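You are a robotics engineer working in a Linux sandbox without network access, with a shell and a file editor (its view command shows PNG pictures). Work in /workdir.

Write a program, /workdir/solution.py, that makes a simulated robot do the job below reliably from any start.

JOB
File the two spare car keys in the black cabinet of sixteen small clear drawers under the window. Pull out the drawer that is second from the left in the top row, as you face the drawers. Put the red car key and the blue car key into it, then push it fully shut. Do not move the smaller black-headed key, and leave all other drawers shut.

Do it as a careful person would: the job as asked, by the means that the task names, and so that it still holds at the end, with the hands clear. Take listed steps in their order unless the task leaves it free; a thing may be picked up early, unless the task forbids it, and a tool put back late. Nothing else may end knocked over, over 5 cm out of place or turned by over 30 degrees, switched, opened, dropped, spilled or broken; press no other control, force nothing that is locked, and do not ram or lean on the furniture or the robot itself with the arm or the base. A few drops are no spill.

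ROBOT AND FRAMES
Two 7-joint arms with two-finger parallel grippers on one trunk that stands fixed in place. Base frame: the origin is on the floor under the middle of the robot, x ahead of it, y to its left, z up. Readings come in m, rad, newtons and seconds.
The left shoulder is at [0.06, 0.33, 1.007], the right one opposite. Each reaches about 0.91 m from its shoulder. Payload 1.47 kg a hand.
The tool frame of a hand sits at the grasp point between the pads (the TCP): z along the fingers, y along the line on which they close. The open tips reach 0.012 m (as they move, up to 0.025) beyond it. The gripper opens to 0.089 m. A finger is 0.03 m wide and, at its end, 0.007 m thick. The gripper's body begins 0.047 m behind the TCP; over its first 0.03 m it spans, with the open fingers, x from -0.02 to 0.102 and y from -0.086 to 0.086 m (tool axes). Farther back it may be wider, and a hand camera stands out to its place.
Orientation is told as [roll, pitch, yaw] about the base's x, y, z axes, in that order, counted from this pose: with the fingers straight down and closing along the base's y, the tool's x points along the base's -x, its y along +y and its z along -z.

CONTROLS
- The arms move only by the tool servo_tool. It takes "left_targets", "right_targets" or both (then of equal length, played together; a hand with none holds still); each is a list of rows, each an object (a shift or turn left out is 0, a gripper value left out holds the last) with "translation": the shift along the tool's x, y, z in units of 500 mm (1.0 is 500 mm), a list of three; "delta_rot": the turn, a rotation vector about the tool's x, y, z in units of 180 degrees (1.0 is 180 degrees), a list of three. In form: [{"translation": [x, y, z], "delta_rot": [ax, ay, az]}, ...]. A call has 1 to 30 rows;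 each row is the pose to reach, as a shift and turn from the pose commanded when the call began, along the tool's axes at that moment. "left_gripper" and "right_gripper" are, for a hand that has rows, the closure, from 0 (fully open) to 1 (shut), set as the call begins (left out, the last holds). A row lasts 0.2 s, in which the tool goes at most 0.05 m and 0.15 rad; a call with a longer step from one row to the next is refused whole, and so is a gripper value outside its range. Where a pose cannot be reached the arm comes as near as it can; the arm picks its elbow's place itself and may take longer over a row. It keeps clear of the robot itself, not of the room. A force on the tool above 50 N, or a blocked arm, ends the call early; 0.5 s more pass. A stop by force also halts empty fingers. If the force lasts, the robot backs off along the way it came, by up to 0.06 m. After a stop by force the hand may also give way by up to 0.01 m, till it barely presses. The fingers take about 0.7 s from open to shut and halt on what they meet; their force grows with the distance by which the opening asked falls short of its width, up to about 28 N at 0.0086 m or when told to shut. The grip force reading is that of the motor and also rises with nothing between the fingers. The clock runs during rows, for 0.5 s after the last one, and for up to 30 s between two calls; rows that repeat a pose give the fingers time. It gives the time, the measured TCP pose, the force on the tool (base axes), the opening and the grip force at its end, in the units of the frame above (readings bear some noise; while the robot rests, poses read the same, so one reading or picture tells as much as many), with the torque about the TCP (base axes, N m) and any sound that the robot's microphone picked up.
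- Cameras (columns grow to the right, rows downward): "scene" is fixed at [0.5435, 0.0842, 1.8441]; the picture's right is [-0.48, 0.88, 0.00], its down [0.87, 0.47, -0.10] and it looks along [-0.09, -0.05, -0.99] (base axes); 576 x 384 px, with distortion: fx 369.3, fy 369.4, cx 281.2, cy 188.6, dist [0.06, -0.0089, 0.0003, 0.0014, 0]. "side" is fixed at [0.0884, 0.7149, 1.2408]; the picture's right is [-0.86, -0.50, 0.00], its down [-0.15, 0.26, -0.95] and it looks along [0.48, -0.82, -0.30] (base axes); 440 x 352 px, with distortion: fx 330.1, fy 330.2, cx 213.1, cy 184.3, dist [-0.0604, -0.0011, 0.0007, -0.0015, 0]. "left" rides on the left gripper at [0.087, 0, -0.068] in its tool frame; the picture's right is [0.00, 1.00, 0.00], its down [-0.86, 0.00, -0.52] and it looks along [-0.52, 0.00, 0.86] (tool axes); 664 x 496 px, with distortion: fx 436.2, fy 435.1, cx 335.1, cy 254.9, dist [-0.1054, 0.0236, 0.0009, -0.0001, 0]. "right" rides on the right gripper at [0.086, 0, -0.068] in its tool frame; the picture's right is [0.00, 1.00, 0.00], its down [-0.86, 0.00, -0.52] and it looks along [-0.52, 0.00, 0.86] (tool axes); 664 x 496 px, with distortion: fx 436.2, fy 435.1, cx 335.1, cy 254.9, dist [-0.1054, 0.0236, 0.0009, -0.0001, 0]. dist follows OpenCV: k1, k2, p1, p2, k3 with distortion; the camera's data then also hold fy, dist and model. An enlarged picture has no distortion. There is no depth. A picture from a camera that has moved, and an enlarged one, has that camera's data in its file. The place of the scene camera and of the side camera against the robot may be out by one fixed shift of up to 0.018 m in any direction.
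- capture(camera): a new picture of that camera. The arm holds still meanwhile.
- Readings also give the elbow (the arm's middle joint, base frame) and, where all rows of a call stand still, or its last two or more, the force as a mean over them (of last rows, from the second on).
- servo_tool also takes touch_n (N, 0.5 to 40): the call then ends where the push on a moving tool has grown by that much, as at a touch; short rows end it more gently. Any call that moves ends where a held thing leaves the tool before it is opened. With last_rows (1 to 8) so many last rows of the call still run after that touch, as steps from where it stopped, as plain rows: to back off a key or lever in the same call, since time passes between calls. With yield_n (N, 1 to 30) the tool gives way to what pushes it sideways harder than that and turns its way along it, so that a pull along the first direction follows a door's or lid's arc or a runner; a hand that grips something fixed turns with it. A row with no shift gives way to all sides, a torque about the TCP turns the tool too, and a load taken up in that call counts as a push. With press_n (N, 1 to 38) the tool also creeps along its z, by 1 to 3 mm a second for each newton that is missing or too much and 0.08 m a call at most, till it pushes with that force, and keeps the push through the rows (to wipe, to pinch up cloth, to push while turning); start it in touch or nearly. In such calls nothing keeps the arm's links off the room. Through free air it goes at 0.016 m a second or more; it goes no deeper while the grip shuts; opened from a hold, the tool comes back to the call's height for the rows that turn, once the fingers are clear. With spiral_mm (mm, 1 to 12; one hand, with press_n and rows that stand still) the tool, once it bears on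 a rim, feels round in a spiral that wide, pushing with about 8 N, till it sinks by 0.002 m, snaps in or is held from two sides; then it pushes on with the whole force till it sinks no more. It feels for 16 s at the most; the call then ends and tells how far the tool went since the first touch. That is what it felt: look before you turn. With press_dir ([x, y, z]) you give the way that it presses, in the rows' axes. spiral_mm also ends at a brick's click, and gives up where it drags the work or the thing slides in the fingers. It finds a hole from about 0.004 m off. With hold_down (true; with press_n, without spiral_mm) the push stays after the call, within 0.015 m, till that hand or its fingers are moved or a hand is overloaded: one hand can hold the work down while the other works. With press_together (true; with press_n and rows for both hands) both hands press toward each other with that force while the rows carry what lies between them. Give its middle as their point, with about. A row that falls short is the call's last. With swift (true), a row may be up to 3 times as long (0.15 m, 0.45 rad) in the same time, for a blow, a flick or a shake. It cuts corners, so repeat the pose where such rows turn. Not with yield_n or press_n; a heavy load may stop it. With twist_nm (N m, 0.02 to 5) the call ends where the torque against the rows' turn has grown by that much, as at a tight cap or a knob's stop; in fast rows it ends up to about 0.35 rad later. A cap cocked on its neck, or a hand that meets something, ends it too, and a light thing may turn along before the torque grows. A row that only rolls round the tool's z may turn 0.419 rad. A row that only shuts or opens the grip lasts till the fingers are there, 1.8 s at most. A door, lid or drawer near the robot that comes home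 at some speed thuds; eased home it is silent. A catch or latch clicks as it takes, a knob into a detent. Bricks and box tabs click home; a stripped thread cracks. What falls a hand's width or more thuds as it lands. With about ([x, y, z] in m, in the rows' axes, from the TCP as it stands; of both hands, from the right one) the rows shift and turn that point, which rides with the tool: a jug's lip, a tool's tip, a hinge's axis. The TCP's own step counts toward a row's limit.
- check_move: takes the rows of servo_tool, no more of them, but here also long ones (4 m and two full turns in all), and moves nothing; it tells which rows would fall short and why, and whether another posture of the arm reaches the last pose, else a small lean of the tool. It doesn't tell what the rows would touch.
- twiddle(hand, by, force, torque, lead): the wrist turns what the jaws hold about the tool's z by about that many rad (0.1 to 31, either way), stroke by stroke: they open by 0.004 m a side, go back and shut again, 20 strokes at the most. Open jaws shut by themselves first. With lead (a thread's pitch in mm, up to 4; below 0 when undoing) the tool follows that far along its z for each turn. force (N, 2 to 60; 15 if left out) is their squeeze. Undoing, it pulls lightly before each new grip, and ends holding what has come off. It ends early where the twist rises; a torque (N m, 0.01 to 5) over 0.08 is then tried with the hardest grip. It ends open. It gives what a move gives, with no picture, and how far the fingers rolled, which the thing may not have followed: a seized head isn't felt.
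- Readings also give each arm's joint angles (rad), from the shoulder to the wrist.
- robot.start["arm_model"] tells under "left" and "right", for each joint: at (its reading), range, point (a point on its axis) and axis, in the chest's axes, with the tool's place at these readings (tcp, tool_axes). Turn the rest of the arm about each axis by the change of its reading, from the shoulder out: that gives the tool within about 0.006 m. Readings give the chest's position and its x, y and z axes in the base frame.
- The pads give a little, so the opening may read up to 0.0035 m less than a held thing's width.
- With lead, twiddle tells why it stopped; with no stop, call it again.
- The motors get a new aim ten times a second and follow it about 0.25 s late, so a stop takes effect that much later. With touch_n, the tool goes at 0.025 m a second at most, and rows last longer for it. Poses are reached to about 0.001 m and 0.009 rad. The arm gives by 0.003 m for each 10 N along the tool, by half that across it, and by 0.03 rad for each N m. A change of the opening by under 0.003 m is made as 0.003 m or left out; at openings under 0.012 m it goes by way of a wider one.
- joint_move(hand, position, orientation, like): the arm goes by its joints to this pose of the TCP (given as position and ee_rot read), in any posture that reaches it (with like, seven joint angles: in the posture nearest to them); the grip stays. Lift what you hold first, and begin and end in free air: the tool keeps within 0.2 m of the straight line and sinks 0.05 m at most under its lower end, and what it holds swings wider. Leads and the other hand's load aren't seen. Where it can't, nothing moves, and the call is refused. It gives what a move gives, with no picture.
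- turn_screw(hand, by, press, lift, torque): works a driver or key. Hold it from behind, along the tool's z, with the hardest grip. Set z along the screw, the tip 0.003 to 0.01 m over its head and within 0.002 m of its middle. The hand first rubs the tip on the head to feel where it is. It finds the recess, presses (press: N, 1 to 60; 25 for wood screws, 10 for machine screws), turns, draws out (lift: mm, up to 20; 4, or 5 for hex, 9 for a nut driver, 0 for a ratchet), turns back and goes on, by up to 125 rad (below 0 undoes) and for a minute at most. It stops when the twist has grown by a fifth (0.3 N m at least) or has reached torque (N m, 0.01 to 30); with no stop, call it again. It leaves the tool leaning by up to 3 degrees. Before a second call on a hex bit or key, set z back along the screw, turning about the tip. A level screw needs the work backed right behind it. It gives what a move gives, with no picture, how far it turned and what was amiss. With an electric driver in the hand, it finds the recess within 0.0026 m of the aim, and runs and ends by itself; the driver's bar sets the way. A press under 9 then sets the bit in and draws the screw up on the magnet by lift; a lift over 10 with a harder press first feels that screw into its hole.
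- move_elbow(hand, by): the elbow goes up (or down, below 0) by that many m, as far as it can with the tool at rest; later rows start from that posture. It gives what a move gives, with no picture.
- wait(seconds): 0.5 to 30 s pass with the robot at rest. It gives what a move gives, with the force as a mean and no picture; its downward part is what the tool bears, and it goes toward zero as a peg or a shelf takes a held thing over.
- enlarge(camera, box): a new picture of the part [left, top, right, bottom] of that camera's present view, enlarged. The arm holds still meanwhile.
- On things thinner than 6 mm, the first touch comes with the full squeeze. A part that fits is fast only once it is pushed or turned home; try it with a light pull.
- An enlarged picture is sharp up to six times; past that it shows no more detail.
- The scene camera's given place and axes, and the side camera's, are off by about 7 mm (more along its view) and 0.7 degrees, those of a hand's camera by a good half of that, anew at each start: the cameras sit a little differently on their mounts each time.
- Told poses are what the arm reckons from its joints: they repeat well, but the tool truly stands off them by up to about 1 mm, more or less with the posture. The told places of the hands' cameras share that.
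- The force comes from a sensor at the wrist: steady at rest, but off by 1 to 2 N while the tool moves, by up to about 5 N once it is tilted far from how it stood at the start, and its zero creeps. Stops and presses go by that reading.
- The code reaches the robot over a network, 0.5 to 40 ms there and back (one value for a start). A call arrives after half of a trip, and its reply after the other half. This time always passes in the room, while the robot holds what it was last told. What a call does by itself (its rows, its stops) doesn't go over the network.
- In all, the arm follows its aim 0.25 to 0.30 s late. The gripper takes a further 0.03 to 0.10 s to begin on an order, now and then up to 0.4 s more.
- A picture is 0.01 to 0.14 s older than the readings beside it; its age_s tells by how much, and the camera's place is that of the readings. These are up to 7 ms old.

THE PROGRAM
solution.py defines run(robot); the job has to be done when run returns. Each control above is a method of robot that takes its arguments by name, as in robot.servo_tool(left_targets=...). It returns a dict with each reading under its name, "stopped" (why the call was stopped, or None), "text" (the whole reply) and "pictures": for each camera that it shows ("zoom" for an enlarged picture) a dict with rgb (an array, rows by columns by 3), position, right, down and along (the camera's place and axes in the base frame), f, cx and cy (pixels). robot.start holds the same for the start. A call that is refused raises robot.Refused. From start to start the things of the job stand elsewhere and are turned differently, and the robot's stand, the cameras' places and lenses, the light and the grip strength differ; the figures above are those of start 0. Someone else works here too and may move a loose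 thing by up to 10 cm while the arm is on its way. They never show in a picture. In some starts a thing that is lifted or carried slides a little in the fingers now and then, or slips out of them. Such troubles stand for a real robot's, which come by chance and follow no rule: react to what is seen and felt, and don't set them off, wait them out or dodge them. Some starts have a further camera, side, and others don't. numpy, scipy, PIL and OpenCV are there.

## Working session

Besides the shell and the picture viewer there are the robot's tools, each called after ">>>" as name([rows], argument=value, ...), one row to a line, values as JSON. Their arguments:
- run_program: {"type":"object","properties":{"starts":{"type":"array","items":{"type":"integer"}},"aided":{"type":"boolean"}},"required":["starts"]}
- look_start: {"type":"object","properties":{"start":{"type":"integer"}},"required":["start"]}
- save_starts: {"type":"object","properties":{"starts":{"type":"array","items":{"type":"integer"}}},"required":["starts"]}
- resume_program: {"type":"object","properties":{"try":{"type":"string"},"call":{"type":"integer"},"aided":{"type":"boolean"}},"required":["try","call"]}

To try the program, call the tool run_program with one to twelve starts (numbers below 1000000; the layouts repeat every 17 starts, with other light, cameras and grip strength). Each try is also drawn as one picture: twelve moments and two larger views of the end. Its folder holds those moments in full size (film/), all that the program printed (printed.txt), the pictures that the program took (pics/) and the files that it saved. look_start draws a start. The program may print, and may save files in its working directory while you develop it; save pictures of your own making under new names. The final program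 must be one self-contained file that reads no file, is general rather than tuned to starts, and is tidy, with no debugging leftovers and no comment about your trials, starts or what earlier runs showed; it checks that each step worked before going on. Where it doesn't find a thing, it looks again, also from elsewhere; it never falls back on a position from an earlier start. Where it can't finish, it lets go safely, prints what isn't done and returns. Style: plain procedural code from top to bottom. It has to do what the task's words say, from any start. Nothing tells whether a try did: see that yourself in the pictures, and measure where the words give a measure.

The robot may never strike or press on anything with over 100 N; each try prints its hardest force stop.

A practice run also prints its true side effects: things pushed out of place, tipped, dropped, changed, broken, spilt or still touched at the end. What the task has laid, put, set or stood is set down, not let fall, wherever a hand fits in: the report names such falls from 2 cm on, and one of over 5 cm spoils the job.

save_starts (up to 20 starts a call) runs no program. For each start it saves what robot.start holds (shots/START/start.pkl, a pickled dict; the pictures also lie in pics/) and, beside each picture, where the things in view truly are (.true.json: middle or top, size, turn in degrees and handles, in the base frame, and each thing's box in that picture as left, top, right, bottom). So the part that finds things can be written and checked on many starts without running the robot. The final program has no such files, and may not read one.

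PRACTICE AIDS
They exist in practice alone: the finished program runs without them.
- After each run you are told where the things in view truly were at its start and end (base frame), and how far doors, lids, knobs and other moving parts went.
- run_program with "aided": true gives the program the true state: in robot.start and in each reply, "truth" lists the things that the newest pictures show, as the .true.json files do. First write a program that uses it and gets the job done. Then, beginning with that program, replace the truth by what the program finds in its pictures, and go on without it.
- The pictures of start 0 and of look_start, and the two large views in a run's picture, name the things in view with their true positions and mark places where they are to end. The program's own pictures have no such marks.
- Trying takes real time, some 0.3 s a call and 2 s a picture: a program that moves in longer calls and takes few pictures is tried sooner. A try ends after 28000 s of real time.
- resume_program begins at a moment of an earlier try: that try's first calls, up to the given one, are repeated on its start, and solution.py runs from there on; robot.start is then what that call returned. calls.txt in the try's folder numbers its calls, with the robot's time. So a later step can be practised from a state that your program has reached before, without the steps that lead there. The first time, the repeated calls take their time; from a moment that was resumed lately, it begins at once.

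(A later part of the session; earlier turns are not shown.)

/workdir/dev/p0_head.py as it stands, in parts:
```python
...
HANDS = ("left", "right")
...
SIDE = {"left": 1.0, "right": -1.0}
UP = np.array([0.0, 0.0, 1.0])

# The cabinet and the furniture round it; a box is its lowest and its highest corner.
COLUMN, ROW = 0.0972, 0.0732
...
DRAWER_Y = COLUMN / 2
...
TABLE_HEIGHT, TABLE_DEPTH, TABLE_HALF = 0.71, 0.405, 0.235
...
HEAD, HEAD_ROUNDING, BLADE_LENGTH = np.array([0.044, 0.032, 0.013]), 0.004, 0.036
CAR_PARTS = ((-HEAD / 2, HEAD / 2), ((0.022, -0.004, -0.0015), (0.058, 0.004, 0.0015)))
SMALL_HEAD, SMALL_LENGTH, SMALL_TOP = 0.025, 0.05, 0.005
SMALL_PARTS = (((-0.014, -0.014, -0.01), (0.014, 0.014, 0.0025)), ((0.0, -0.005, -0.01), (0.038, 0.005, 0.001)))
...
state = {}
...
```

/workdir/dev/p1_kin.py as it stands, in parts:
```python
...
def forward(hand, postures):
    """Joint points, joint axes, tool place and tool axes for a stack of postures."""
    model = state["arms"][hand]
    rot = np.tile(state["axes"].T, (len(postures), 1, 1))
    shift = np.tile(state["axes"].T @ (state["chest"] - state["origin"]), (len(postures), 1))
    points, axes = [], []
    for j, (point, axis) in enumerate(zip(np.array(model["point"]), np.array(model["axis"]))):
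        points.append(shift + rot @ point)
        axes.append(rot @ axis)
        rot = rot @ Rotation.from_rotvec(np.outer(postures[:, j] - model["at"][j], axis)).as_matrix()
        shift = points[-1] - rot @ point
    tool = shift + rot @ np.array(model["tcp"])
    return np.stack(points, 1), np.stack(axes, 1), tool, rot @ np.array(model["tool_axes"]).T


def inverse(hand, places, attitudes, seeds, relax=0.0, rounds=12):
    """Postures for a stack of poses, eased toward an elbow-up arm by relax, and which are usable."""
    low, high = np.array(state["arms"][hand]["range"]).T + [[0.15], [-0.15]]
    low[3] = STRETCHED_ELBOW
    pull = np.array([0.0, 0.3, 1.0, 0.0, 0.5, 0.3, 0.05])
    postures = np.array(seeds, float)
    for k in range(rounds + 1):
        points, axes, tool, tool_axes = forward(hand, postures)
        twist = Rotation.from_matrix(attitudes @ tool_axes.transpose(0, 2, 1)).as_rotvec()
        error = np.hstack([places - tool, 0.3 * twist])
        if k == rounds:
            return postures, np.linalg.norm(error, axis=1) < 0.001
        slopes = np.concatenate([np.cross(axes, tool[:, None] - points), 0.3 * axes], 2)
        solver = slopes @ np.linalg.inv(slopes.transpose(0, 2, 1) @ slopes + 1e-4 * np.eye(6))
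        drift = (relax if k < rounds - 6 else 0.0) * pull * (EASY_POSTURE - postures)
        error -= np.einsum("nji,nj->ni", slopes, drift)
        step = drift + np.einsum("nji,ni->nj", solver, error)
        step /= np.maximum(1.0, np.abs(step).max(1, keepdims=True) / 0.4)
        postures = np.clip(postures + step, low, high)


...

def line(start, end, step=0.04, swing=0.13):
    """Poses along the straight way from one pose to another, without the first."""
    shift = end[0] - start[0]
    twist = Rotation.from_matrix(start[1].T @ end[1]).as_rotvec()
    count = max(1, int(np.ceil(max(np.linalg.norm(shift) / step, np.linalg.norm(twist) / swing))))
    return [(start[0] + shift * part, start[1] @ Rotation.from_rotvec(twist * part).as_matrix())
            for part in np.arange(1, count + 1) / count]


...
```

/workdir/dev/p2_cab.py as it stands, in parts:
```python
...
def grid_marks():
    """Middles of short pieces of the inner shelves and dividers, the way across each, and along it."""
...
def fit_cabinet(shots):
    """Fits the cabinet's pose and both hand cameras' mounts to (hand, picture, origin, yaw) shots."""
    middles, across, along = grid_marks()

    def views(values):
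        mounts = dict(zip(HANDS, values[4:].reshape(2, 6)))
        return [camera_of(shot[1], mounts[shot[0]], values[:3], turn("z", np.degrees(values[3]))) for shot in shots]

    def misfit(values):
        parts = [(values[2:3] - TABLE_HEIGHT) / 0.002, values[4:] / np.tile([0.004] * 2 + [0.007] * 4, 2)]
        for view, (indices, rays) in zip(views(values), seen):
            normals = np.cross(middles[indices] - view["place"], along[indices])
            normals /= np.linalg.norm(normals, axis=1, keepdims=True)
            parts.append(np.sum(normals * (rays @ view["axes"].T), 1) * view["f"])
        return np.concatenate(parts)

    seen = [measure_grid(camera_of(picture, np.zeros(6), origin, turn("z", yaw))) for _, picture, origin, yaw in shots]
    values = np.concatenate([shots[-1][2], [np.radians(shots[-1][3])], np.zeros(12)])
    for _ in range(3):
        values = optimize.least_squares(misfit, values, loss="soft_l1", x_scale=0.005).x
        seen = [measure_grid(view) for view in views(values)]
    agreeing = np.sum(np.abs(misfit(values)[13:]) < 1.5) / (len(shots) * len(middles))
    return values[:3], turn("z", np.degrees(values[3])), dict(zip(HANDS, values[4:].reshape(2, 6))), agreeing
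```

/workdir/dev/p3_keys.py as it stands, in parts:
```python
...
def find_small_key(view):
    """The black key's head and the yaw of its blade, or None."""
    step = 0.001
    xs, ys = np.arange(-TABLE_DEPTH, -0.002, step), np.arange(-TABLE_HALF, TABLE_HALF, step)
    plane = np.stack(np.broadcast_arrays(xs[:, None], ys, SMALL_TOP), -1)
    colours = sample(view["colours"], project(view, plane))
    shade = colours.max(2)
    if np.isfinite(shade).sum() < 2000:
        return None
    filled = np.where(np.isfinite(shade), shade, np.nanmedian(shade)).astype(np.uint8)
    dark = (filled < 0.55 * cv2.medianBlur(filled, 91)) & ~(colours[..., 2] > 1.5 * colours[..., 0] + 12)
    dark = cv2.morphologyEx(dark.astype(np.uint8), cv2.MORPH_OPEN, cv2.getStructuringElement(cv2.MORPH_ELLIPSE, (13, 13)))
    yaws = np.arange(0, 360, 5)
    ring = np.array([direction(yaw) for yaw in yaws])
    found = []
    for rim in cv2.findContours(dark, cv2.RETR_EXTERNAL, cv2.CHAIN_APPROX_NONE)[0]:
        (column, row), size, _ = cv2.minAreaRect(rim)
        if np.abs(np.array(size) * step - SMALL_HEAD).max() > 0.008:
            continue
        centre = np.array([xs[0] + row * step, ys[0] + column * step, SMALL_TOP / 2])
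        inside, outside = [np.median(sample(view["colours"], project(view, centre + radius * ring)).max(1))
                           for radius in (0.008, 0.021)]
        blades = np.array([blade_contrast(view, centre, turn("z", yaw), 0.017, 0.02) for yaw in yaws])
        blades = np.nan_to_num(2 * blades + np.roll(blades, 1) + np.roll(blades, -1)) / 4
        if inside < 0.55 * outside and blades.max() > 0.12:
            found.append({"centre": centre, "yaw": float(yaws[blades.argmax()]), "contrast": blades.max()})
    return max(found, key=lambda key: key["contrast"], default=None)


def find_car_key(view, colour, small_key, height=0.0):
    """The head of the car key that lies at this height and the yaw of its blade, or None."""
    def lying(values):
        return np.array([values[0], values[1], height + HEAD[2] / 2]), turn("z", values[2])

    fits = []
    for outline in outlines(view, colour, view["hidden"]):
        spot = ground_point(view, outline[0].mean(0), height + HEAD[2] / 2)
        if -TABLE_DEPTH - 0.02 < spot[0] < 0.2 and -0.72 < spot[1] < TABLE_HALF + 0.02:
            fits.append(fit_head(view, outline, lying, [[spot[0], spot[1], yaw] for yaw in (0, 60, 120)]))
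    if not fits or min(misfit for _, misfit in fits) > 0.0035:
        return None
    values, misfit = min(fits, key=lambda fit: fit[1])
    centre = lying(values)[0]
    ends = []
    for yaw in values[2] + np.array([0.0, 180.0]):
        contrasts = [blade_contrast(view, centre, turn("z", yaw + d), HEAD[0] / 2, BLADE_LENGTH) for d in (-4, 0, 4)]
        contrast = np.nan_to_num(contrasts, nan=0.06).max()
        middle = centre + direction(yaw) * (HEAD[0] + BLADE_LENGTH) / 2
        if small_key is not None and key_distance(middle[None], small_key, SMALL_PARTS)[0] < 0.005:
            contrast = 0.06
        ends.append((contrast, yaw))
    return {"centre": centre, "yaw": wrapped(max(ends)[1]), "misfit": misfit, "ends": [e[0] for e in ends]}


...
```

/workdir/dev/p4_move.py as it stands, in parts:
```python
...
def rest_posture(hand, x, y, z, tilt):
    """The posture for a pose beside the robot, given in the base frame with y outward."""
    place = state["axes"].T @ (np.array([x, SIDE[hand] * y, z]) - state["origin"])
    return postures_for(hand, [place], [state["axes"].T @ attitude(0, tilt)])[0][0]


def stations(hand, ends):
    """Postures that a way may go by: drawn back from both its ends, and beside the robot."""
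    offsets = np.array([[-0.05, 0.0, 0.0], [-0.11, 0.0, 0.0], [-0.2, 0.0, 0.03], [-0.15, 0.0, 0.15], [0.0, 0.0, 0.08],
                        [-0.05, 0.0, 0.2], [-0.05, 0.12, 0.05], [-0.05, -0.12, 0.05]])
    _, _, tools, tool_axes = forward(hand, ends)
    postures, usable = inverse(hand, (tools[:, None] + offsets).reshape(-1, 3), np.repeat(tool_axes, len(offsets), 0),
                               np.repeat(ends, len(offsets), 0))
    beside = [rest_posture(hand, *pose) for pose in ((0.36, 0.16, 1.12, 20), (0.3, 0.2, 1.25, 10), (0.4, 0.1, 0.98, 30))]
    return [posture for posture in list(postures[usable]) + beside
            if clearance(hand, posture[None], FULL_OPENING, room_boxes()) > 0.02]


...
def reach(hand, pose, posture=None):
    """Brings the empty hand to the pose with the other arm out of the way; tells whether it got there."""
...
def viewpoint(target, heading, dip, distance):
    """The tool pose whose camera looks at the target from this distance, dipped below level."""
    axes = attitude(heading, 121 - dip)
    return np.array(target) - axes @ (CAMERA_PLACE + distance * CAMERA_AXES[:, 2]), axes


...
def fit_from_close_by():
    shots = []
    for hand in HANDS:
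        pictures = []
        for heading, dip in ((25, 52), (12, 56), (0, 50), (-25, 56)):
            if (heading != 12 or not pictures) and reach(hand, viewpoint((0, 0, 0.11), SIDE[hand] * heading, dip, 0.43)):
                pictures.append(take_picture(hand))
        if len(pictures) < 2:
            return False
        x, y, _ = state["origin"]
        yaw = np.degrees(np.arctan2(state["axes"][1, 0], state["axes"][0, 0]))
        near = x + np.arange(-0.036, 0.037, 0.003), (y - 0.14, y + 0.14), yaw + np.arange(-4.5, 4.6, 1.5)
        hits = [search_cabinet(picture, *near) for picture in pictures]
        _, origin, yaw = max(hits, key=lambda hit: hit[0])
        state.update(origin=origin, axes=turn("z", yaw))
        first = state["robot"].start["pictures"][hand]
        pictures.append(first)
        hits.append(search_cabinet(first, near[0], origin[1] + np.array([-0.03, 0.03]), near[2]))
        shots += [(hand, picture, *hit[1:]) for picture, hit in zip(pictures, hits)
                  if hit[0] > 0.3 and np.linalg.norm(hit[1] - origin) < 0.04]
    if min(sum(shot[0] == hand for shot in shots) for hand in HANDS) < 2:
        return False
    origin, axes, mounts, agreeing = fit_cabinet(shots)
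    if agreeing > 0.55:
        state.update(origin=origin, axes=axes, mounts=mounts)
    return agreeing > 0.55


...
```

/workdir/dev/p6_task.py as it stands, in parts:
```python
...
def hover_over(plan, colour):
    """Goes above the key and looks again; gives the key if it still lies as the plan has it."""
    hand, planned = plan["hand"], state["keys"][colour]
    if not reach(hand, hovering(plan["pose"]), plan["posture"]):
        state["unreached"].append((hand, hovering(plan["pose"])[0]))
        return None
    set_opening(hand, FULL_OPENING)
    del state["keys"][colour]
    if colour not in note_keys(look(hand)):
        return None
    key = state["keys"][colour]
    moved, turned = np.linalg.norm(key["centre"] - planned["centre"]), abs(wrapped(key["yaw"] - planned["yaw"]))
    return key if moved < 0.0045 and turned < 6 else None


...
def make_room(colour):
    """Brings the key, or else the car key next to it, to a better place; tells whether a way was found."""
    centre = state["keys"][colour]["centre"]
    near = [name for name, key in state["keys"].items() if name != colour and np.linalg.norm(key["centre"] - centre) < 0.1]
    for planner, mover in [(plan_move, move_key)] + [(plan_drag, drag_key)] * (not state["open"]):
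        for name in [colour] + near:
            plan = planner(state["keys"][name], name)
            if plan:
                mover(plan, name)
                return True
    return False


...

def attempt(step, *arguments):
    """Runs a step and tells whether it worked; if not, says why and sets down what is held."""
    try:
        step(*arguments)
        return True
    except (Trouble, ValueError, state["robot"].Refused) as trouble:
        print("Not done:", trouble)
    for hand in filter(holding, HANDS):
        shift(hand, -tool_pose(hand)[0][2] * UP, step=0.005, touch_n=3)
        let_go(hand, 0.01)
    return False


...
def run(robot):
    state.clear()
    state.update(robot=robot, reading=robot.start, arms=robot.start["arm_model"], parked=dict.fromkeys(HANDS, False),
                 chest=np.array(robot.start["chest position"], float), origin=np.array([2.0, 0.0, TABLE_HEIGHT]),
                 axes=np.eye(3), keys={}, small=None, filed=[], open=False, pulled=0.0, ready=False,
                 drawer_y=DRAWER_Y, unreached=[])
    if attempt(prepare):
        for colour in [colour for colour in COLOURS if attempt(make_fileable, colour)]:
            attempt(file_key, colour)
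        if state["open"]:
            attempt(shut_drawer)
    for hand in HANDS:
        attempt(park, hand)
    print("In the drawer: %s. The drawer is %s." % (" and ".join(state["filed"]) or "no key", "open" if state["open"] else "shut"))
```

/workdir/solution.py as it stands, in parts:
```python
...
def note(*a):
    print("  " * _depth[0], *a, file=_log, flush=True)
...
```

```bash
cd /workdir; grep -n "" runs/011_start109/log.txt | sed -n 130,200p | cut -c1-200
```

```text
130:   98 servo l t 155.7 [-188.5 -121.5  137.5] F [0.0, 0.4, 0.1] w 0.0519 0.1   
131: < put_in_drawer blue None
132: > is_in_drawer blue
133:   99 joint l t 158.1 [-165.3  -72.2  427.8] F [-0.4, 0.1, 0.4] w 0.0519 0.0   
134:   100 joint l t 159.2 [-115.7   48.7  378.7] F [0.0, 0.7, 0.5] w 0.0519 0.2   
135:   101 servo l t 161.3 [-115.6   48.3  378.2] F [-0.2, 0.1, 0.3] w 0.0888 0.1   
136:   picture 14
137:   104 joint l t 163.8 [-159.7   48.9  358.7] F [-0.3, 0.5, 0.1] w 0.0888 0.0   
138:   105 servo l t 164.8 [-159.6   48.8  358.5] F [-0.5, 0.3, 0.2] w 0.0888 0.1   
139:   picture 15
140: < is_in_drawer blue False
141: > make_fileable blue
142:   > seek blue
143:     108 joint l t 167.6 [-322.7   -0.1  395.3] F [-0.3, -0.2, 0.2] w 0.0888 0.1   
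144:     109 servo l t 168.5 [-322.3    0.2  395.1] F [-0.2, 0.2, 0.2] w 0.0888 0.2   
145:     picture 16
146:     < find_small_key {'centre': array([-0.166,  0.042,  0.003]), 'yaw': 180.0}
147:     < find_car_key blue {'centre': array([-0.169, -0.12 ,  0.006]), 'yaw': -179.7276, 'misfit': 0.0009, 'ends': [np.float32(0.0077191587), np.float32(0.23916371)]}
148:   < seek blue True
149: < make_fileable blue {'recipe': (180, 12, 0.0025, 0.024), 'hand': 'left', 'spot': array([-0.17 , -0.121])}
150: > pick blue
151:   112 joint l t 171.6 [-185.1 -119.6  122.5] F [0.0, 0.0, 0.3] w 0.0888 0.1   
152:   113 servo l t 172.5 [-185.2 -120.3  123.1] F [0.0, 0.1, 0.1] w 0.0888 0.1   
153:   picture 17
154:   < find_small_key None
155:   < find_car_key blue {'centre': array([-0.17 , -0.122,  0.006]), 'yaw': 179.9406, 'misfit': 0.0006, 'ends': [np.float32(0.0163126), np.float32(0.28325453)]}
156:   116 servo l t 175.0 [-185.2 -120.3  123.1] F [0.1, 0.2, 0.2] w 0.056 0.1   
157:   117 servo l t 176.5 [-171.3 -121.8   49.7] F [0.0, 0.3, 0.1] w 0.056 0.1   
158:   118 servo l t 178.5 [-171.1 -122.2   29.7] F [0.0, 0.0, 0.3] w 0.056 0.1 {'touch_n': 4}  
159:   119 servo l t 179.8 [-171.1 -122.2   29.7] F [0.1, -0.1, 0.1] w 0.0321 27.7   
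160:   120 servo l t 181.6 [-175.3 -122.2   78.9] F [0.1, 0.4, -0.2] w 0.0321 28.3   
161: < pick blue {'recipe': (180, 12, 0.0025, 0.024), 'hand': 'left', 'spot': array([-0.17 , -0.121])}
162: > put_in_drawer blue
163:   121 servo l t 184.1 [-170.6 -119.3  346.3] F [-0.4, 0.3, 0.0] w 0.0321 27.5   
164:   picture 18
165:   seat 0.003999999999999972
166:   124 servo l t 187.2 [-45.4  49.  345.5] F [0.2, 0.0, 0.1] w 0.0321 27.5   
167:   125 servo l t 190.6 [-56.2  48.1 286.6] F [0.0, 0.2, -0.2] w 0.0321 27.9 {'touch_n': 3}  
168:   126 servo l t 192.9 [-56.7  48.1 276.1] F [0.2, 0.1, 0.9] w 0.0321 28.5 {'touch_n': 3} stopped in row 9 (left hand): the force on the tool changed by as much as was asked; the commanded pose no
169:   lowered [-0.311 -0.705 15.564]
170:   127 servo l t 194.0 [-56.6  48.  276.1] F [-0.1, 0.2, 0.2] w 0.0407 0.1   
171:   128 servo l t 196.8 [-45.7  49.5 345.6] F [0.2, 0.0, 0.0] w 0.0407 0.1   
172: < put_in_drawer blue None
173: > is_in_drawer blue
174:   129 joint l t 198.7 [-115.6   48.6  378.6] F [0.0, 0.2, 0.0] w 0.0407 0.1   
175:   130 servo l t 200.0 [-115.6   48.4  378.7] F [-0.2, 0.0, 0.4] w 0.0883 0.1   
176:   picture 19
177:   drawer blue -0.05425308644771576 0.04816137254238129 (0.046659503132104874, 0.03248659521341324)
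178: < is_in_drawer blue True
179: > shut_drawer
180:   133 joint l t 202.5 [-223.9   48.9  297.8] F [-0.2, 0.0, 0.3] w 0.0883 0.2   
181:   134 servo l t 203.8 [-223.8   49.   297.7] F [-0.1, 0.1, 0.4] w 0.0685 0.0   
182:   135 servo l t 205.0 [-183.6   49.   268. ] F [-0.3, 0.0, 0.4] w 0.0685 0.2   
183:   136 servo l t 206.8 [-156.    49.3  268.2] F [-0.3, 0.2, 0.2] w 0.0685 0.1 {'touch_n': 5}  
184:     137 servo l t 212.3 [-36.3  48.8 267.2] F [-0.9, 0.3, 0.3] w 0.0685 0.1 {'touch_n': 12}  
185:     138 servo l t 215.0 [-25.4  48.7 267.6] F [-2.5, 1.2, 0.8] w 0.0685 0.1 {'touch_n': 7} stopped in row 11 (left hand): the force on the tool changed by as much as was asked; the commanded pose
186:   < push_home left -0.0017
187:   140 servo l t 217.2 [-64.7  49.1 270.6] F [-0.1, 0.0, 0.3] w 0.0685 0.1   
188:   141 servo l t 218.2 [-100.3   48.3  299.9] F [-0.1, 0.1, 0.4] w 0.0685 0.1   
189: < shut_drawer None
190: 142 joint l t 219.3 [-99.9  49.  379.9] F [-0.3, 0.1, 0.6] w 0.0685 0.0   
191: 143 joint l t 221.5 [-485.9  411.3  491.3] F [0.0, 0.1, -0.1] w 0.0685 0.1   
192: origin [0.738 0.011 0.708] 0.23825660382512304 left 12 -0.0014585894126712892 0.0488849757248208
```

```bash
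cd /workdir/dev; cp -r /workdir/dev /workdir/dev_backup_011 2>/dev/null
cat > build.sh <<'EOF'
cd /workdir/dev
if [ -n "$1" ]; then cat p0_head.py p1_kin.py p2_cab.py p3_keys.py p4_move.py p5_plan.py p6_task.py $1 > ../solution.py
else cat p0_head.py p1_kin.py p2_cab.py p3_keys.py p4_move.py p5_plan.py p6_task.py | grep -v '^ *note(' > ../solution.py; fi
python3 -m pyflakes ../solution.py 2>/dev/null; python3 -c "compile(open('/workdir/solution.py').read(),'s','exec')"
EOF
sh build.sh; cd ..; awk 'length>120{print FILENAME":"FNR": "length}' dev/p[0-6]*.py
python3 - <<'EOF'
import ast,re,builtins
src=open('/workdir/solution.py').read()
t=ast.parse(src)
top=set()
for n in t.body:
    if isinstance(n,(ast.FunctionDef,ast.ClassDef)): top.add(n.name)
    elif isinstance(n,ast.Assign):
        for x in ast.walk(n.targets[0]):
            if isinstance(x,ast.Name): top.add(x.id)
    elif isinstance(n,(ast.Import,ast.ImportFrom)):
        for a in n.names: top.add(a.asname or a.name)
loads={x.id for x in ast.walk(t) if isinstance(x,ast.Name) and isinstance(x.ctx,ast.Load)}
print('unused top',top-loads)
for f in t.body:
    if isinstance(f,ast.FunctionDef):
        st={x.id for x in ast.walk(f) if isinstance(x,ast.Name) and isinstance(x.ctx,ast.Store)}|{x.arg for x in ast.walk(f) if isinstance(x,ast.arg)}|{x.name for x in ast.walk(f) if isinstance(x,(ast.FunctionDef,ast.ExceptHandler))}
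        ld={x.id for x in ast.walk(f) if isinstance(x,ast.Name) and isinstance(x.ctx,ast.Load)}
        u=st-ld-{'_',f.name,None}
        if u: print(f.name,'unused',u)
        und=ld-st-top-set(dir(builtins))
        if und: print(f.name,'undefined',und)
        sh=(st-{f.name})&top
        if sh: print(f.name,'shadows',sh)
print(sorted(set(re.findall(r'state\["(\w+)"\]',src))))
EOF
grep -n "height=\|height +" dev/p3_keys.py; grep -n "find_car_key" dev/p[0-6]*.py
```

```text
dev/p3_keys.py:82: 122
dev/p4_move.py:72: 121
dev/p4_move.py:173: 121
dev/p6_task.py:236: 123
dev/p6_task.py:306: 131
unused top {'SMALL_LENGTH', 'run'}
forward shadows {'shift'}
line shadows {'swing', 'shift'}
clearance unused {'axes'}
fit_cabinet unused {'across'}
['arms', 'axes', 'chest', 'drawer_y', 'filed', 'filer', 'filing_tilt', 'front', 'keys', 'mounts', 'open', 'origin', 'parked', 'pulled', 'reading', 'ready', 'robot', 'small', 'unreached']
100:def find_car_key(view, colour, small_key, height=0.0):
103:        return np.array([values[0], values[1], height + HEAD[2] / 2]), turn("z", values[2])
107:        spot = ground_point(view, outline[0].mean(0), height + HEAD[2] / 2)
dev/p3_keys.py:100:def find_car_key(view, colour, small_key, height=0.0):
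dev/p4_move.py:199:    found = {colour: find_car_key(view, colour, state["small"]) for colour in COLOURS if colour not in state["filed"]}
```

```bash
cd /workdir/dev; python3 - <<'EOF'
import re
def sub(f, a, b, n=1):
    s=open(f).read()
    assert s.count(a)>=1, (f,a)
    if n==1: assert s.count(a)==1, (f,a,s.count(a))
    open(f,'w').write(s.replace(a,b))
sub('p0_head.py','SMALL_HEAD, SMALL_LENGTH, SMALL_TOP = 0.025, 0.05, 0.005','SMALL_HEAD, SMALL_TOP = 0.025, 0.005')
sub('p0_head.py','''UP = np.array([0.0, 0.0, 1.0])
''','''UP = np.array([0.0, 0.0, 1.0])
BEYOND_REACH = 2.0
''')
sub('p1_kin.py','''    shift = np.tile(state["axes"].T @ (state["chest"]''','''    offset = np.tile(state["axes"].T @ (state["chest"]''')
sub('p1_kin.py','points.append(shift + rot @ point)','points.append(offset + rot @ point)')
sub('p1_kin.py','shift = points[-1] - rot @ point','offset = points[-1] - rot @ point')
sub('p1_kin.py','tool = shift + rot @','tool = offset + rot @')
sub('p1_kin.py','def line(start, end, step=0.04, swing=0.13):','def line(start, end, step=0.04, angle=0.13):')
sub('p1_kin.py','    shift = end[0] - start[0]','    offset = end[0] - start[0]')
sub('p1_kin.py','np.linalg.norm(shift) / step, np.linalg.norm(twist) / swing','np.linalg.norm(offset) / step, np.linalg.norm(twist) / angle')
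sub('p1_kin.py','start[0] + shift * part','start[0] + offset * part')
sub('p1_kin.py','''    points, axes, tool, tool_axes = forward(hand, postures)
    outline''','''    points, _, tool, tool_axes = forward(hand, postures)
    outline''')
sub('p2_cab.py','''shots."""
    middles, across, along = grid_marks()''','''shots."""
    middles, _, along = grid_marks()''')
sub('p3_keys.py','''    dark = cv2.morphologyEx(dark.astype(np.uint8), cv2.MORPH_OPEN, cv2.getStructuringElement(cv2.MORPH_ELLIPSE, (13, 13)))''',
'''    disc = cv2.getStructuringElement(cv2.MORPH_ELLIPSE, (13, 13))
    dark = cv2.morphologyEx(dark.astype(np.uint8), cv2.MORPH_OPEN, disc)''')
sub('p3_keys.py','def find_car_key(view, colour, small_key, height=0.0):','def find_car_key(view, colour, small_key):')
sub('p3_keys.py','The head of the car key that lies at this height and','The head of the car key that lies on the table and')
sub('p3_keys.py','height + HEAD[2] / 2','HEAD[2] / 2',2)
sub('p3_keys.py','values, misfit = min(fits, key=lambda fit: fit[1])','values = min(fits, key=lambda fit: fit[1])[0]')
sub('p3_keys.py',', "misfit": misfit, "ends": [e[0] for e in ends]}','}')
sub('p4_move.py','''    beside = [rest_posture(hand, *pose) for pose in ((0.36, 0.16, 1.12, 20), (0.3, 0.2, 1.25, 10), (0.4, 0.1, 0.98, 30))]''',
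'''    beside = [rest_posture(hand, *pose)
              for pose in ((0.36, 0.16, 1.12, 20), (0.3, 0.2, 1.25, 10), (0.4, 0.1, 0.98, 30))]''')
sub('p4_move.py','''            if (heading != 12 or not pictures) and reach(hand, viewpoint((0, 0, 0.11), SIDE[hand] * heading, dip, 0.43)):
''','''            pose = viewpoint((0, 0, 0.11), SIDE[hand] * heading, dip, 0.43)
            if (heading != 12 or not pictures) and reach(hand, pose):
''')
sub('p4_move.py','note_keys','record_keys',2)
sub('p6_task.py','note_keys','record_keys',2)
sub('p6_task.py','''    near = [name for name, key in state["keys"].items() if name != colour and np.linalg.norm(key["centre"] - centre) < 0.1]''',
'''    near = [name for name, key in state["keys"].items()
            if name != colour and np.linalg.norm(key["centre"] - centre) < 0.1]''')
sub('p6_task.py','''    state.update(robot=robot, reading=robot.start, arms=robot.start["arm_model"], parked=dict.fromkeys(HANDS, False),
                 chest=np.array(robot.start["chest position"], float), origin=np.array([2.0, 0.0, TABLE_HEIGHT]),
                 axes=np.eye(3), keys={}, small=None, filed=[], open=False, pulled=0.0, ready=False,
                 drawer_y=DRAWER_Y, unreached=[])
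''','''    state.update(robot=robot, reading=robot.start, arms=robot.start["arm_model"],
                 chest=np.array(robot.start["chest position"], float), parked=dict.fromkeys(HANDS, False))
    # Until the cabinet has been seen, only the table's height limits the arms.
    state.update(origin=np.array([BEYOND_REACH, 0.0, TABLE_HEIGHT]), axes=np.eye(3))
    state.update(keys={}, small=None, filed=[], unreached=[], open=False, ready=False, pulled=0.0, drawer_y=DRAWER_Y)
''')
sub('p6_task.py','''    print("In the drawer: %s. The drawer is %s." % (" and ".join(state["filed"]) or "no key", "open" if state["open"] else "shut"))''',
'''    print("In the drawer: %s." % (" and ".join(state["filed"]) or "no key"),
          "The drawer is %s." % ("open" if state["open"] else "shut"))''')
sub('p6_task.py','''def attempt(step, *arguments):''','''# ---------------------------------------------------------------- the job

def attempt(step, *arguments):''')
EOF
sh build.sh p9_debug.py; awk 'length>120{print FILENAME":"FNR": "length}' p[0-6]*.py; cd ..; grep -n "note_keys\|misfit\"\]\|\"ends\"" dev/t_*.py | head
```

```text
(no output)
```

>>> run_program(starts=[114,115,116,117,118,205,206,207,208,209,210,211])

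```text
start 114: the program ran to its end; ended at 185 s after 117 calls; force stops 0; side effects: none; picture: runs/012_start114/film.png
truly, at the start (base frame, m): top second sundries cabinet drawer middle [0.81, 0.059, 0.958], slid to 0.0 (shut 0.0, open 0.125); car key middle [0.538, -0.014, 0.716], turned 173.0 degrees; top second sundries cabinet drawer inside top [0.811, 0.059, 0.941], turned -90.0 degrees; car key middle [0.697, -0.099, 0.717], turned -23.0 degrees
truly, at the end (base frame, m): top second sundries cabinet drawer middle [0.81, 0.059, 0.958], slid to -0.0 (shut 0.0, open 0.125); car key middle [0.82, 0.058, 0.948], turned 180.0 degrees; car key middle [0.785, 0.058, 0.952], turned 0.0 degrees
truly, parts that move: top second sundries cabinet drawer slides from 0 (shut) to 125 (open) mm: 0 at the start, 0 to 124.8 on the way, -0 at the end; top right sundries cabinet drawer slides from 0 (shut) to 125 (open) mm: 0 at the start, 0 to 0 on the way, 0 at the end; top third sundries cabinet drawer slides from 0 (shut) to 125 (open) mm: 0 at the start, 0 to 0 on the way, 0 at the end; second right sundries cabinet drawer slides from 0 (shut) to 125 (open) mm: 0 at the start, 0 to 0 on the way, 0 at the end; second third sundries cabinet drawer slides from 0 (shut) to 125 (open) mm: 0 at the start, 0 to 0 on the way, 0 at the end; second second sundries cabinet drawer slides from 0 (shut) to 125 (open) mm: 0 at the start, 0 to 0 on the way, 0 at the end; third right sundries cabinet drawer slides from 0 (shut) to 125 (open) mm: 0 at the start, 0 to 0 on the way, 0 at the end; third third sundries cabinet drawer slides from 0 (shut) to 125 (open) mm: 0 at the start, 0 to 0 on the way, 0 at the end
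In the drawer: red and blue. The drawer is shut.

start 115: the program ran to its end; ended at 202 s after 127 calls; force stops 0; side effects: none; picture: runs/012_start115/film.png
truly, at the start (base frame, m): top second sundries cabinet drawer middle [0.91, -0.091, 0.958], slid to 0.0 (shut 0.0, open 0.125); car key middle [0.786, 0.057, 0.716], turned 101.0 degrees; top second sundries cabinet drawer inside top [0.912, -0.091, 0.941], turned -90.0 degrees; car key middle [0.743, -0.083, 0.716], turned 35.0 degrees
truly, at the end (base frame, m): top second sundries cabinet drawer middle [0.91, -0.091, 0.958], slid to -0.0 (shut 0.0, open 0.125); car key middle [0.919, -0.091, 0.948], turned -179.0 degrees; top second sundries cabinet drawer inside top [0.912, -0.091, 0.941], turned -90.0 degrees; car key middle [0.906, -0.089, 0.954], turned 0.0 degrees
truly, parts that move: top second sundries cabinet drawer slides from 0 (shut) to 125 (open) mm: 0 at the start, 0 to 124.8 on the way, -0 at the end; top third sundries cabinet drawer slides from 0 (shut) to 125 (open) mm: 0 at the start, 0 to 0 on the way, 0 at the end; top right sundries cabinet drawer slides from 0 (shut) to 125 (open) mm: 0 at the start, 0 to 0 on the way, 0 at the end; second third sundries cabinet drawer slides from 0 (shut) to 125 (open) mm: 0 at the start, 0 to 0 on the way, 0 at the end; second second sundries cabinet drawer slides from 0 (shut) to 125 (open) mm: 0 at the start, 0 to 0 on the way, 0 at the end; second right sundries cabinet drawer slides from 0 (shut) to 125 (open) mm: 0 at the start, 0 to 0 on the way, 0 at the end; top left sundries cabinet drawer slides from 0 (shut) to 125 (open) mm: 0 at the start, 0 to 0 on the way, 0 at the end; third third sundries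 cabinet drawer slides from 0 (shut) to 125 (open) mm: 0 at the start, 0 to 0 on the way, 0 at the end
In the drawer: red and blue. The drawer is shut.

start 116: the program ran to its end; ended at 158 s after 96 calls; force stops 0; side effects: none; picture: runs/012_start116/film.png
truly, at the start (base frame, m): top second sundries cabinet drawer middle [0.86, 0.009, 0.958], slid to 0.0 (shut 0.0, open 0.125); car key middle [0.532, 0.066, 0.716], turned -44.0 degrees; top second sundries cabinet drawer inside top [0.861, 0.009, 0.941], turned -90.0 degrees; car key middle [0.439, -0.162, 0.716], turned 164.0 degrees
truly, at the end (base frame, m): top second sundries cabinet drawer middle [0.86, 0.009, 0.958], slid to -0.0 (shut 0.0, open 0.125); car key middle [0.882, 0.008, 0.947], turned 0.0 degrees; car key middle [0.838, 0.007, 0.96], turned 180.0 degrees
truly, parts that move: top second sundries cabinet drawer slides from 0 (shut) to 125 (open) mm: 0 at the start, 0 to 124.8 on the way, -0 at the end; top right sundries cabinet drawer slides from 0 (shut) to 125 (open) mm: 0 at the start, 0 to 0 on the way, 0 at the end; top third sundries cabinet drawer slides from 0 (shut) to 125 (open) mm: 0 at the start, 0 to 0 on the way, 0 at the end; second right sundries cabinet drawer slides from 0 (shut) to 125 (open) mm: 0 at the start, 0 to 0 on the way, 0 at the end; second third sundries cabinet drawer slides from 0 (shut) to 125 (open) mm: 0 at the start, 0 to 0 on the way, 0 at the end; second second sundries cabinet drawer slides from 0 (shut) to 125 (open) mm: 0 at the start, 0 to 0 on the way, 0 at the end; third right sundries cabinet drawer slides from 0 (shut) to 125 (open) mm: 0 at the start, 0 to 0 on the way, 0 at the end; third third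 sundries cabinet drawer slides from 0 (shut) to 125 (open) mm: 0 at the start, 0 to 0 on the way, 0 at the end
In the drawer: red and blue. The drawer is shut.

start 117: the program ran to its end; ended at 240 s after 157 calls; force stops 0; side effects: none; picture: runs/012_start117/film.png
truly, at the start (base frame, m): top second sundries cabinet drawer middle [0.91, 0.059, 0.958], slid to 0.0 (shut 0.0, open 0.125); car key middle [0.684, 0.106, 0.716], turned 55.0 degrees; top second sundries cabinet drawer inside top [0.911, 0.059, 0.941], turned -90.0 degrees; car key middle [0.524, -0.188, 0.716], turned 86.0 degrees
truly, at the end (base frame, m): top second sundries cabinet drawer middle [0.91, 0.059, 0.958], slid to -0.0 (shut 0.0, open 0.125); car key middle [0.933, 0.057, 0.947], turned 0.0 degrees; car key middle [0.889, 0.058, 0.96], turned -180.0 degrees
truly, parts that move: top second sundries cabinet drawer slides from 0 (shut) to 125 (open) mm: 0 at the start, 0 to 124.8 on the way, -0 at the end; top third sundries cabinet drawer slides from 0 (shut) to 125 (open) mm: 0 at the start, 0 to 0 on the way, 0 at the end; top right sundries cabinet drawer slides from 0 (shut) to 125 (open) mm: 0 at the start, 0 to 0 on the way, 0 at the end; second third sundries cabinet drawer slides from 0 (shut) to 125 (open) mm: 0 at the start, 0 to 0 on the way, 0 at the end; second second sundries cabinet drawer slides from 0 (shut) to 125 (open) mm: 0 at the start, 0 to 0 on the way, 0 at the end; top left sundries cabinet drawer slides from 0 (shut) to 125 (open) mm: 0 at the start, 0 to 0 on the way, 0 at the end; second right sundries cabinet drawer slides from 0 (shut) to 125 (open) mm: 0 at the start, 0 to 0 on the way, 0 at the end; second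 left sundries cabinet drawer slides from 0 (shut) to 125 (open) mm: 0 at the start, 0 to 0 on the way, 0 at the end
In the drawer: red and blue. The drawer is shut.

start 118: the program ran to its end; ended at 202 s after 132 calls; force stops 0; side effects: none; picture: runs/012_start118/film.png
truly, at the start (base frame, m): top second sundries cabinet drawer middle [0.86, 0.059, 0.958], slid to 0.0 (shut 0.0, open 0.125); car key middle [0.571, 0.22, 0.716], turned 170.0 degrees; top second sundries cabinet drawer inside top [0.861, 0.059, 0.941], turned -90.0 degrees; car key middle [0.618, -0.191, 0.716], turned 48.0 degrees
truly, at the end (base frame, m): top second sundries cabinet drawer middle [0.86, 0.059, 0.958], slid to -0.0 (shut 0.0, open 0.125); car key middle [0.869, 0.058, 0.948], turned -180.0 degrees; car key middle [0.852, 0.057, 0.953], turned 0.0 degrees
truly, parts that move: top second sundries cabinet drawer slides from 0 (shut) to 125 (open) mm: 0 at the start, 0 to 124.8 on the way, -0 at the end; top right sundries cabinet drawer slides from 0 (shut) to 125 (open) mm: 0 at the start, 0 to 0 on the way, 0 at the end; top third sundries cabinet drawer slides from 0 (shut) to 125 (open) mm: 0 at the start, 0 to 0 on the way, 0 at the end; second right sundries cabinet drawer slides from 0 (shut) to 125 (open) mm: 0 at the start, 0 to 0 on the way, 0 at the end; second third sundries cabinet drawer slides from 0 (shut) to 125 (open) mm: 0 at the start, 0 to 0 on the way, 0 at the end; second second sundries cabinet drawer slides from 0 (shut) to 125 (open) mm: 0 at the start, 0 to 0 on the way, 0 at the end; third right sundries cabinet drawer slides from 0 (shut) to 125 (open) mm: 0 at the start, 0 to 0 on the way, 0 at the end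; third third sundries cabinet drawer slides from 0 (shut) to 125 (open) mm: 0 at the start, 0 to 0 on the way, 0 at the end
In the drawer: red and blue. The drawer is shut.

start 205: the program ran to its end; ended at 186 s after 112 calls; force stops 0; side effects: none; picture: runs/012_start205/film.png
truly, at the start (base frame, m): top second sundries cabinet drawer middle [0.86, 0.109, 0.958], slid to 0.0 (shut 0.0, open 0.125); car key middle [0.561, 0.063, 0.716], turned -33.0 degrees; top second sundries cabinet drawer inside top [0.861, 0.109, 0.941], turned -90.0 degrees; car key middle [0.719, -0.007, 0.716], turned 108.0 degrees
truly, at the end (base frame, m): top second sundries cabinet drawer middle [0.86, 0.109, 0.958], slid to -0.0 (shut 0.0, open 0.125); car key middle [0.879, 0.109, 0.947], turned -1.0 degrees; car key middle [0.837, 0.108, 0.96], turned -180.0 degrees
truly, parts that move: top second sundries cabinet drawer slides from 0 (shut) to 125 (open) mm: 0 at the start, 0 to 124.8 on the way, -0 at the end; top right sundries cabinet drawer slides from 0 (shut) to 125 (open) mm: 0 at the start, 0 to 0 on the way, 0 at the end; top third sundries cabinet drawer slides from 0 (shut) to 125 (open) mm: 0 at the start, 0 to 0 on the way, 0 at the end; second right sundries cabinet drawer slides from 0 (shut) to 125 (open) mm: 0 at the start, 0 to 0 on the way, 0 at the end; second third sundries cabinet drawer slides from 0 (shut) to 125 (open) mm: 0 at the start, 0 to 0 on the way, 0 at the end; second second sundries cabinet drawer slides from 0 (shut) to 125 (open) mm: 0 at the start, 0 to 0 on the way, 0 at the end; third right sundries cabinet drawer slides from 0 (shut) to 125 (open) mm: 0 at the start, 0 to 0 on the way,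 0 at the end; third third sundries cabinet drawer slides from 0 (shut) to 125 (open) mm: 0 at the start, 0 to 0 on the way, 0 at the end
In the drawer: red and blue. The drawer is shut.

start 206: the program ran to its end; ended at 191 s after 113 calls; force stops 0; side effects: none; picture: runs/012_start206/film.png
truly, at the start (base frame, m): top second sundries cabinet drawer middle [0.86, 0.009, 0.958], slid to 0.0 (shut 0.0, open 0.125); car key middle [0.727, -0.142, 0.716], turned -9.0 degrees; top second sundries cabinet drawer inside top [0.861, 0.009, 0.941], turned -90.0 degrees; car key middle [0.511, -0.196, 0.716], turned -45.0 degrees
truly, at the end (base frame, m): top second sundries cabinet drawer middle [0.86, 0.009, 0.958], slid to -0.0 (shut 0.0, open 0.125); car key middle [0.882, 0.009, 0.947], turned 0.0 degrees; car key middle [0.86, 0.009, 0.96], turned 0.0 degrees
truly, parts that move: top second sundries cabinet drawer slides from 0 (shut) to 125 (open) mm: 0 at the start, 0 to 124.6 on the way, -0 at the end; top right sundries cabinet drawer slides from 0 (shut) to 125 (open) mm: 0 at the start, 0 to 0 on the way, 0 at the end; top third sundries cabinet drawer slides from 0 (shut) to 125 (open) mm: 0 at the start, 0 to 0 on the way, 0 at the end; second right sundries cabinet drawer slides from 0 (shut) to 125 (open) mm: 0 at the start, 0 to 0 on the way, 0 at the end; second third sundries cabinet drawer slides from 0 (shut) to 125 (open) mm: 0 at the start, 0 to 0 on the way, 0 at the end; second second sundries cabinet drawer slides from 0 (shut) to 125 (open) mm: 0 at the start, 0 to 0 on the way, 0 at the end; third right sundries cabinet drawer slides from 0 (shut) to 125 (open) mm: 0 at the start, 0 to 0 on the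 way, 0 at the end; third third sundries cabinet drawer slides from 0 (shut) to 125 (open) mm: 0 at the start, 0 to 0 on the way, 0 at the end
In the drawer: red and blue. The drawer is shut.

start 207: the program ran to its end; ended at 199 s after 130 calls; force stops 0; side effects: none; picture: runs/012_start207/film.png
truly, at the start (base frame, m): top second sundries cabinet drawer middle [0.86, 0.059, 0.958], slid to 0.0 (shut 0.0, open 0.125); car key middle [0.634, 0.121, 0.716], turned 114.0 degrees; car key middle [0.62, -0.208, 0.716], turned 8.0 degrees
truly, at the end (base frame, m): top second sundries cabinet drawer middle [0.86, 0.059, 0.958], slid to -0.0 (shut 0.0, open 0.125); car key middle [0.868, 0.059, 0.948], turned -180.0 degrees; car key middle [0.85, 0.059, 0.953], turned 1.0 degrees
truly, parts that move: top second sundries cabinet drawer slides from 0 (shut) to 125 (open) mm: 0 at the start, 0 to 124.8 on the way, -0 at the end; top right sundries cabinet drawer slides from 0 (shut) to 125 (open) mm: 0 at the start, 0 to 0 on the way, 0 at the end; top third sundries cabinet drawer slides from 0 (shut) to 125 (open) mm: 0 at the start, 0 to 0 on the way, 0 at the end; second right sundries cabinet drawer slides from 0 (shut) to 125 (open) mm: 0 at the start, 0 to 0 on the way, 0 at the end; second third sundries cabinet drawer slides from 0 (shut) to 125 (open) mm: 0 at the start, 0 to 0 on the way, 0 at the end; second second sundries cabinet drawer slides from 0 (shut) to 125 (open) mm: 0 at the start, 0 to 0 on the way, 0 at the end; third right sundries cabinet drawer slides from 0 (shut) to 125 (open) mm: 0 at the start, 0 to 0 on the way, 0 at the end; third third sundries cabinet drawer slides from 0 (shut) to 125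 (open) mm: 0 at the start, 0 to 0 on the way, 0 at the end
In the drawer: red and blue. The drawer is shut.

start 208: the program ran to its end; ended at 187 s after 117 calls; force stops 0; side effects: none; picture: runs/012_start208/film.png
truly, at the start (base frame, m): top second sundries cabinet drawer middle [0.86, 0.109, 0.958], slid to 0.0 (shut 0.0, open 0.125); car key middle [0.561, -0.022, 0.716], turned -67.0 degrees; top second sundries cabinet drawer inside top [0.861, 0.109, 0.941], turned -90.0 degrees; car key middle [0.543, 0.085, 0.716], turned -174.0 degrees
truly, at the end (base frame, m): top second sundries cabinet drawer middle [0.86, 0.109, 0.958], slid to 0.0 (shut 0.0, open 0.125); car key middle [0.884, 0.109, 0.947], turned -2.0 degrees; car key middle [0.839, 0.109, 0.96], turned -180.0 degrees
truly, parts that move: top second sundries cabinet drawer slides from 0 (shut) to 125 (open) mm: 0 at the start, 0 to 124.8 on the way, 0 at the end; top right sundries cabinet drawer slides from 0 (shut) to 125 (open) mm: 0 at the start, 0 to 0 on the way, 0 at the end; top third sundries cabinet drawer slides from 0 (shut) to 125 (open) mm: 0 at the start, 0 to 0 on the way, 0 at the end; second right sundries cabinet drawer slides from 0 (shut) to 125 (open) mm: 0 at the start, 0 to 0 on the way, 0 at the end; second third sundries cabinet drawer slides from 0 (shut) to 125 (open) mm: 0 at the start, 0 to 0 on the way, 0 at the end; second second sundries cabinet drawer slides from 0 (shut) to 125 (open) mm: 0 at the start, 0 to 0 on the way, 0 at the end; third right sundries cabinet drawer slides from 0 (shut) to 125 (open) mm: 0 at the start, 0 to 0 on the way, 0 at the end; third third sundries cabinet drawer slides from 0 (shut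) to 125 (open) mm: 0 at the start, 0 to 0 on the way, 0 at the end
In the drawer: red and blue. The drawer is shut.

start 209: the program ran to its end; ended at 150 s after 95 calls; force stops 0; side effects: none; picture: runs/012_start209/film.png
truly, at the start (base frame, m): top second sundries cabinet drawer middle [0.76, -0.041, 0.958], slid to 0.0 (shut 0.0, open 0.125); car key middle [0.539, 0.084, 0.716], turned -146.0 degrees; top second sundries cabinet drawer inside top [0.762, -0.041, 0.941], turned -90.0 degrees; car key middle [0.528, -0.155, 0.716], turned 5.0 degrees
truly, at the end (base frame, m): top second sundries cabinet drawer middle [0.76, -0.041, 0.958], slid to -0.0 (shut 0.0, open 0.125); car key middle [0.77, -0.041, 0.948], turned -180.0 degrees; top second sundries cabinet drawer inside top [0.762, -0.041, 0.941], turned -90.0 degrees; car key middle [0.736, -0.041, 0.952], turned -1.0 degrees
truly, parts that move: top second sundries cabinet drawer slides from 0 (shut) to 125 (open) mm: 0 at the start, 0 to 124.8 on the way, -0 at the end; top third sundries cabinet drawer slides from 0 (shut) to 125 (open) mm: 0 at the start, 0 to 0 on the way, 0 at the end; top right sundries cabinet drawer slides from 0 (shut) to 125 (open) mm: 0 at the start, 0 to 0 on the way, 0 at the end; second third sundries cabinet drawer slides from 0 (shut) to 125 (open) mm: 0 at the start, 0 to 0 on the way, 0 at the end; second right sundries cabinet drawer slides from 0 (shut) to 125 (open) mm: 0 at the start, 0 to 0 on the way, 0 at the end; second second sundries cabinet drawer slides from 0 (shut) to 125 (open) mm: 0 at the start, 0 to 0 on the way, 0 at the end; third third sundries cabinet drawer slides from 0 (shut) to 125 (open) mm: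 0 at the start, 0 to 0 on the way, 0 at the end; third right sundries cabinet drawer slides from 0 (shut) to 125 (open) mm: 0 at the start, 0 to 0 on the way, 0 at the end
In the drawer: red and blue. The drawer is shut.

start 210: the program ran to its end; ended at 181 s after 112 calls; force stops 0; side effects: none; picture: runs/012_start210/film.png
truly, at the start (base frame, m): top second sundries cabinet drawer middle [0.76, 0.059, 0.958], slid to 0.0 (shut 0.0, open 0.125); car key middle [0.589, 0.011, 0.716], turned -84.0 degrees; top second sundries cabinet drawer inside top [0.761, 0.059, 0.941], turned -90.0 degrees; car key middle [0.512, -0.152, 0.716], turned 121.0 degrees
truly, at the end (base frame, m): top second sundries cabinet drawer middle [0.76, 0.059, 0.958], slid to -0.0 (shut 0.0, open 0.125); car key middle [0.754, 0.059, 0.947], turned 0.0 degrees; car key middle [0.737, 0.058, 0.96], turned 180.0 degrees
truly, parts that move: top second sundries cabinet drawer slides from 0 (shut) to 125 (open) mm: 0 at the start, 0 to 124.8 on the way, -0 at the end; top right sundries cabinet drawer slides from 0 (shut) to 125 (open) mm: 0 at the start, 0 to 0 on the way, 0 at the end; top third sundries cabinet drawer slides from 0 (shut) to 125 (open) mm: 0 at the start, 0 to 0 on the way, 0 at the end; second right sundries cabinet drawer slides from 0 (shut) to 125 (open) mm: 0 at the start, 0 to 0 on the way, 0 at the end; second third sundries cabinet drawer slides from 0 (shut) to 125 (open) mm: 0 at the start, 0 to 0 on the way, 0 at the end; second second sundries cabinet drawer slides from 0 (shut) to 125 (open) mm: 0 at the start, 0 to 0 on the way, 0 at the end; third right sundries cabinet drawer slides from 0 (shut) to 125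 (open) mm: 0 at the start, 0 to 0 on the way, 0 at the end; third third sundries cabinet drawer slides from 0 (shut) to 125 (open) mm: 0 at the start, 0 to 0 on the way, 0 at the end
In the drawer: red and blue. The drawer is shut.

start 211: the program ran to its end; ended at 208 s after 136 calls; force stops 0; side effects: none; picture: runs/012_start211/film.png
truly, at the start (base frame, m): top second sundries cabinet drawer middle [0.81, 0.059, 0.958], slid to 0.0 (shut 0.0, open 0.125); car key middle [0.659, 0.203, 0.716], turned -137.0 degrees; top second sundries cabinet drawer inside top [0.811, 0.059, 0.941], turned -90.0 degrees; car key middle [0.49, -0.115, 0.716], turned 139.0 degrees
truly, at the end (base frame, m): top second sundries cabinet drawer middle [0.81, 0.059, 0.958], slid to -0.0 (shut 0.0, open 0.125); car key middle [0.821, 0.057, 0.947], turned 180.0 degrees; car key middle [0.787, 0.057, 0.955], turned -180.0 degrees
truly, parts that move: top second sundries cabinet drawer slides from 0 (shut) to 125 (open) mm: 0 at the start, 0 to 124.8 on the way, -0 at the end; top right sundries cabinet drawer slides from 0 (shut) to 125 (open) mm: 0 at the start, 0 to 0 on the way, 0 at the end; top third sundries cabinet drawer slides from 0 (shut) to 125 (open) mm: 0 at the start, 0 to 0 on the way, 0 at the end; second right sundries cabinet drawer slides from 0 (shut) to 125 (open) mm: 0 at the start, 0 to 0 on the way, 0 at the end; second third sundries cabinet drawer slides from 0 (shut) to 125 (open) mm: 0 at the start, 0 to 0 on the way, 0 at the end; second second sundries cabinet drawer slides from 0 (shut) to 125 (open) mm: 0 at the start, 0 to 0 on the way, 0 at the end; third right sundries cabinet drawer slides from 0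 (shut) to 125 (open) mm: 0 at the start, 0 to 0 on the way, 0 at the end; third third sundries cabinet drawer slides from 0 (shut) to 125 (open) mm: 0 at the start, 0 to 0 on the way, 0 at the end
In the drawer: red and blue. The drawer is shut.
```

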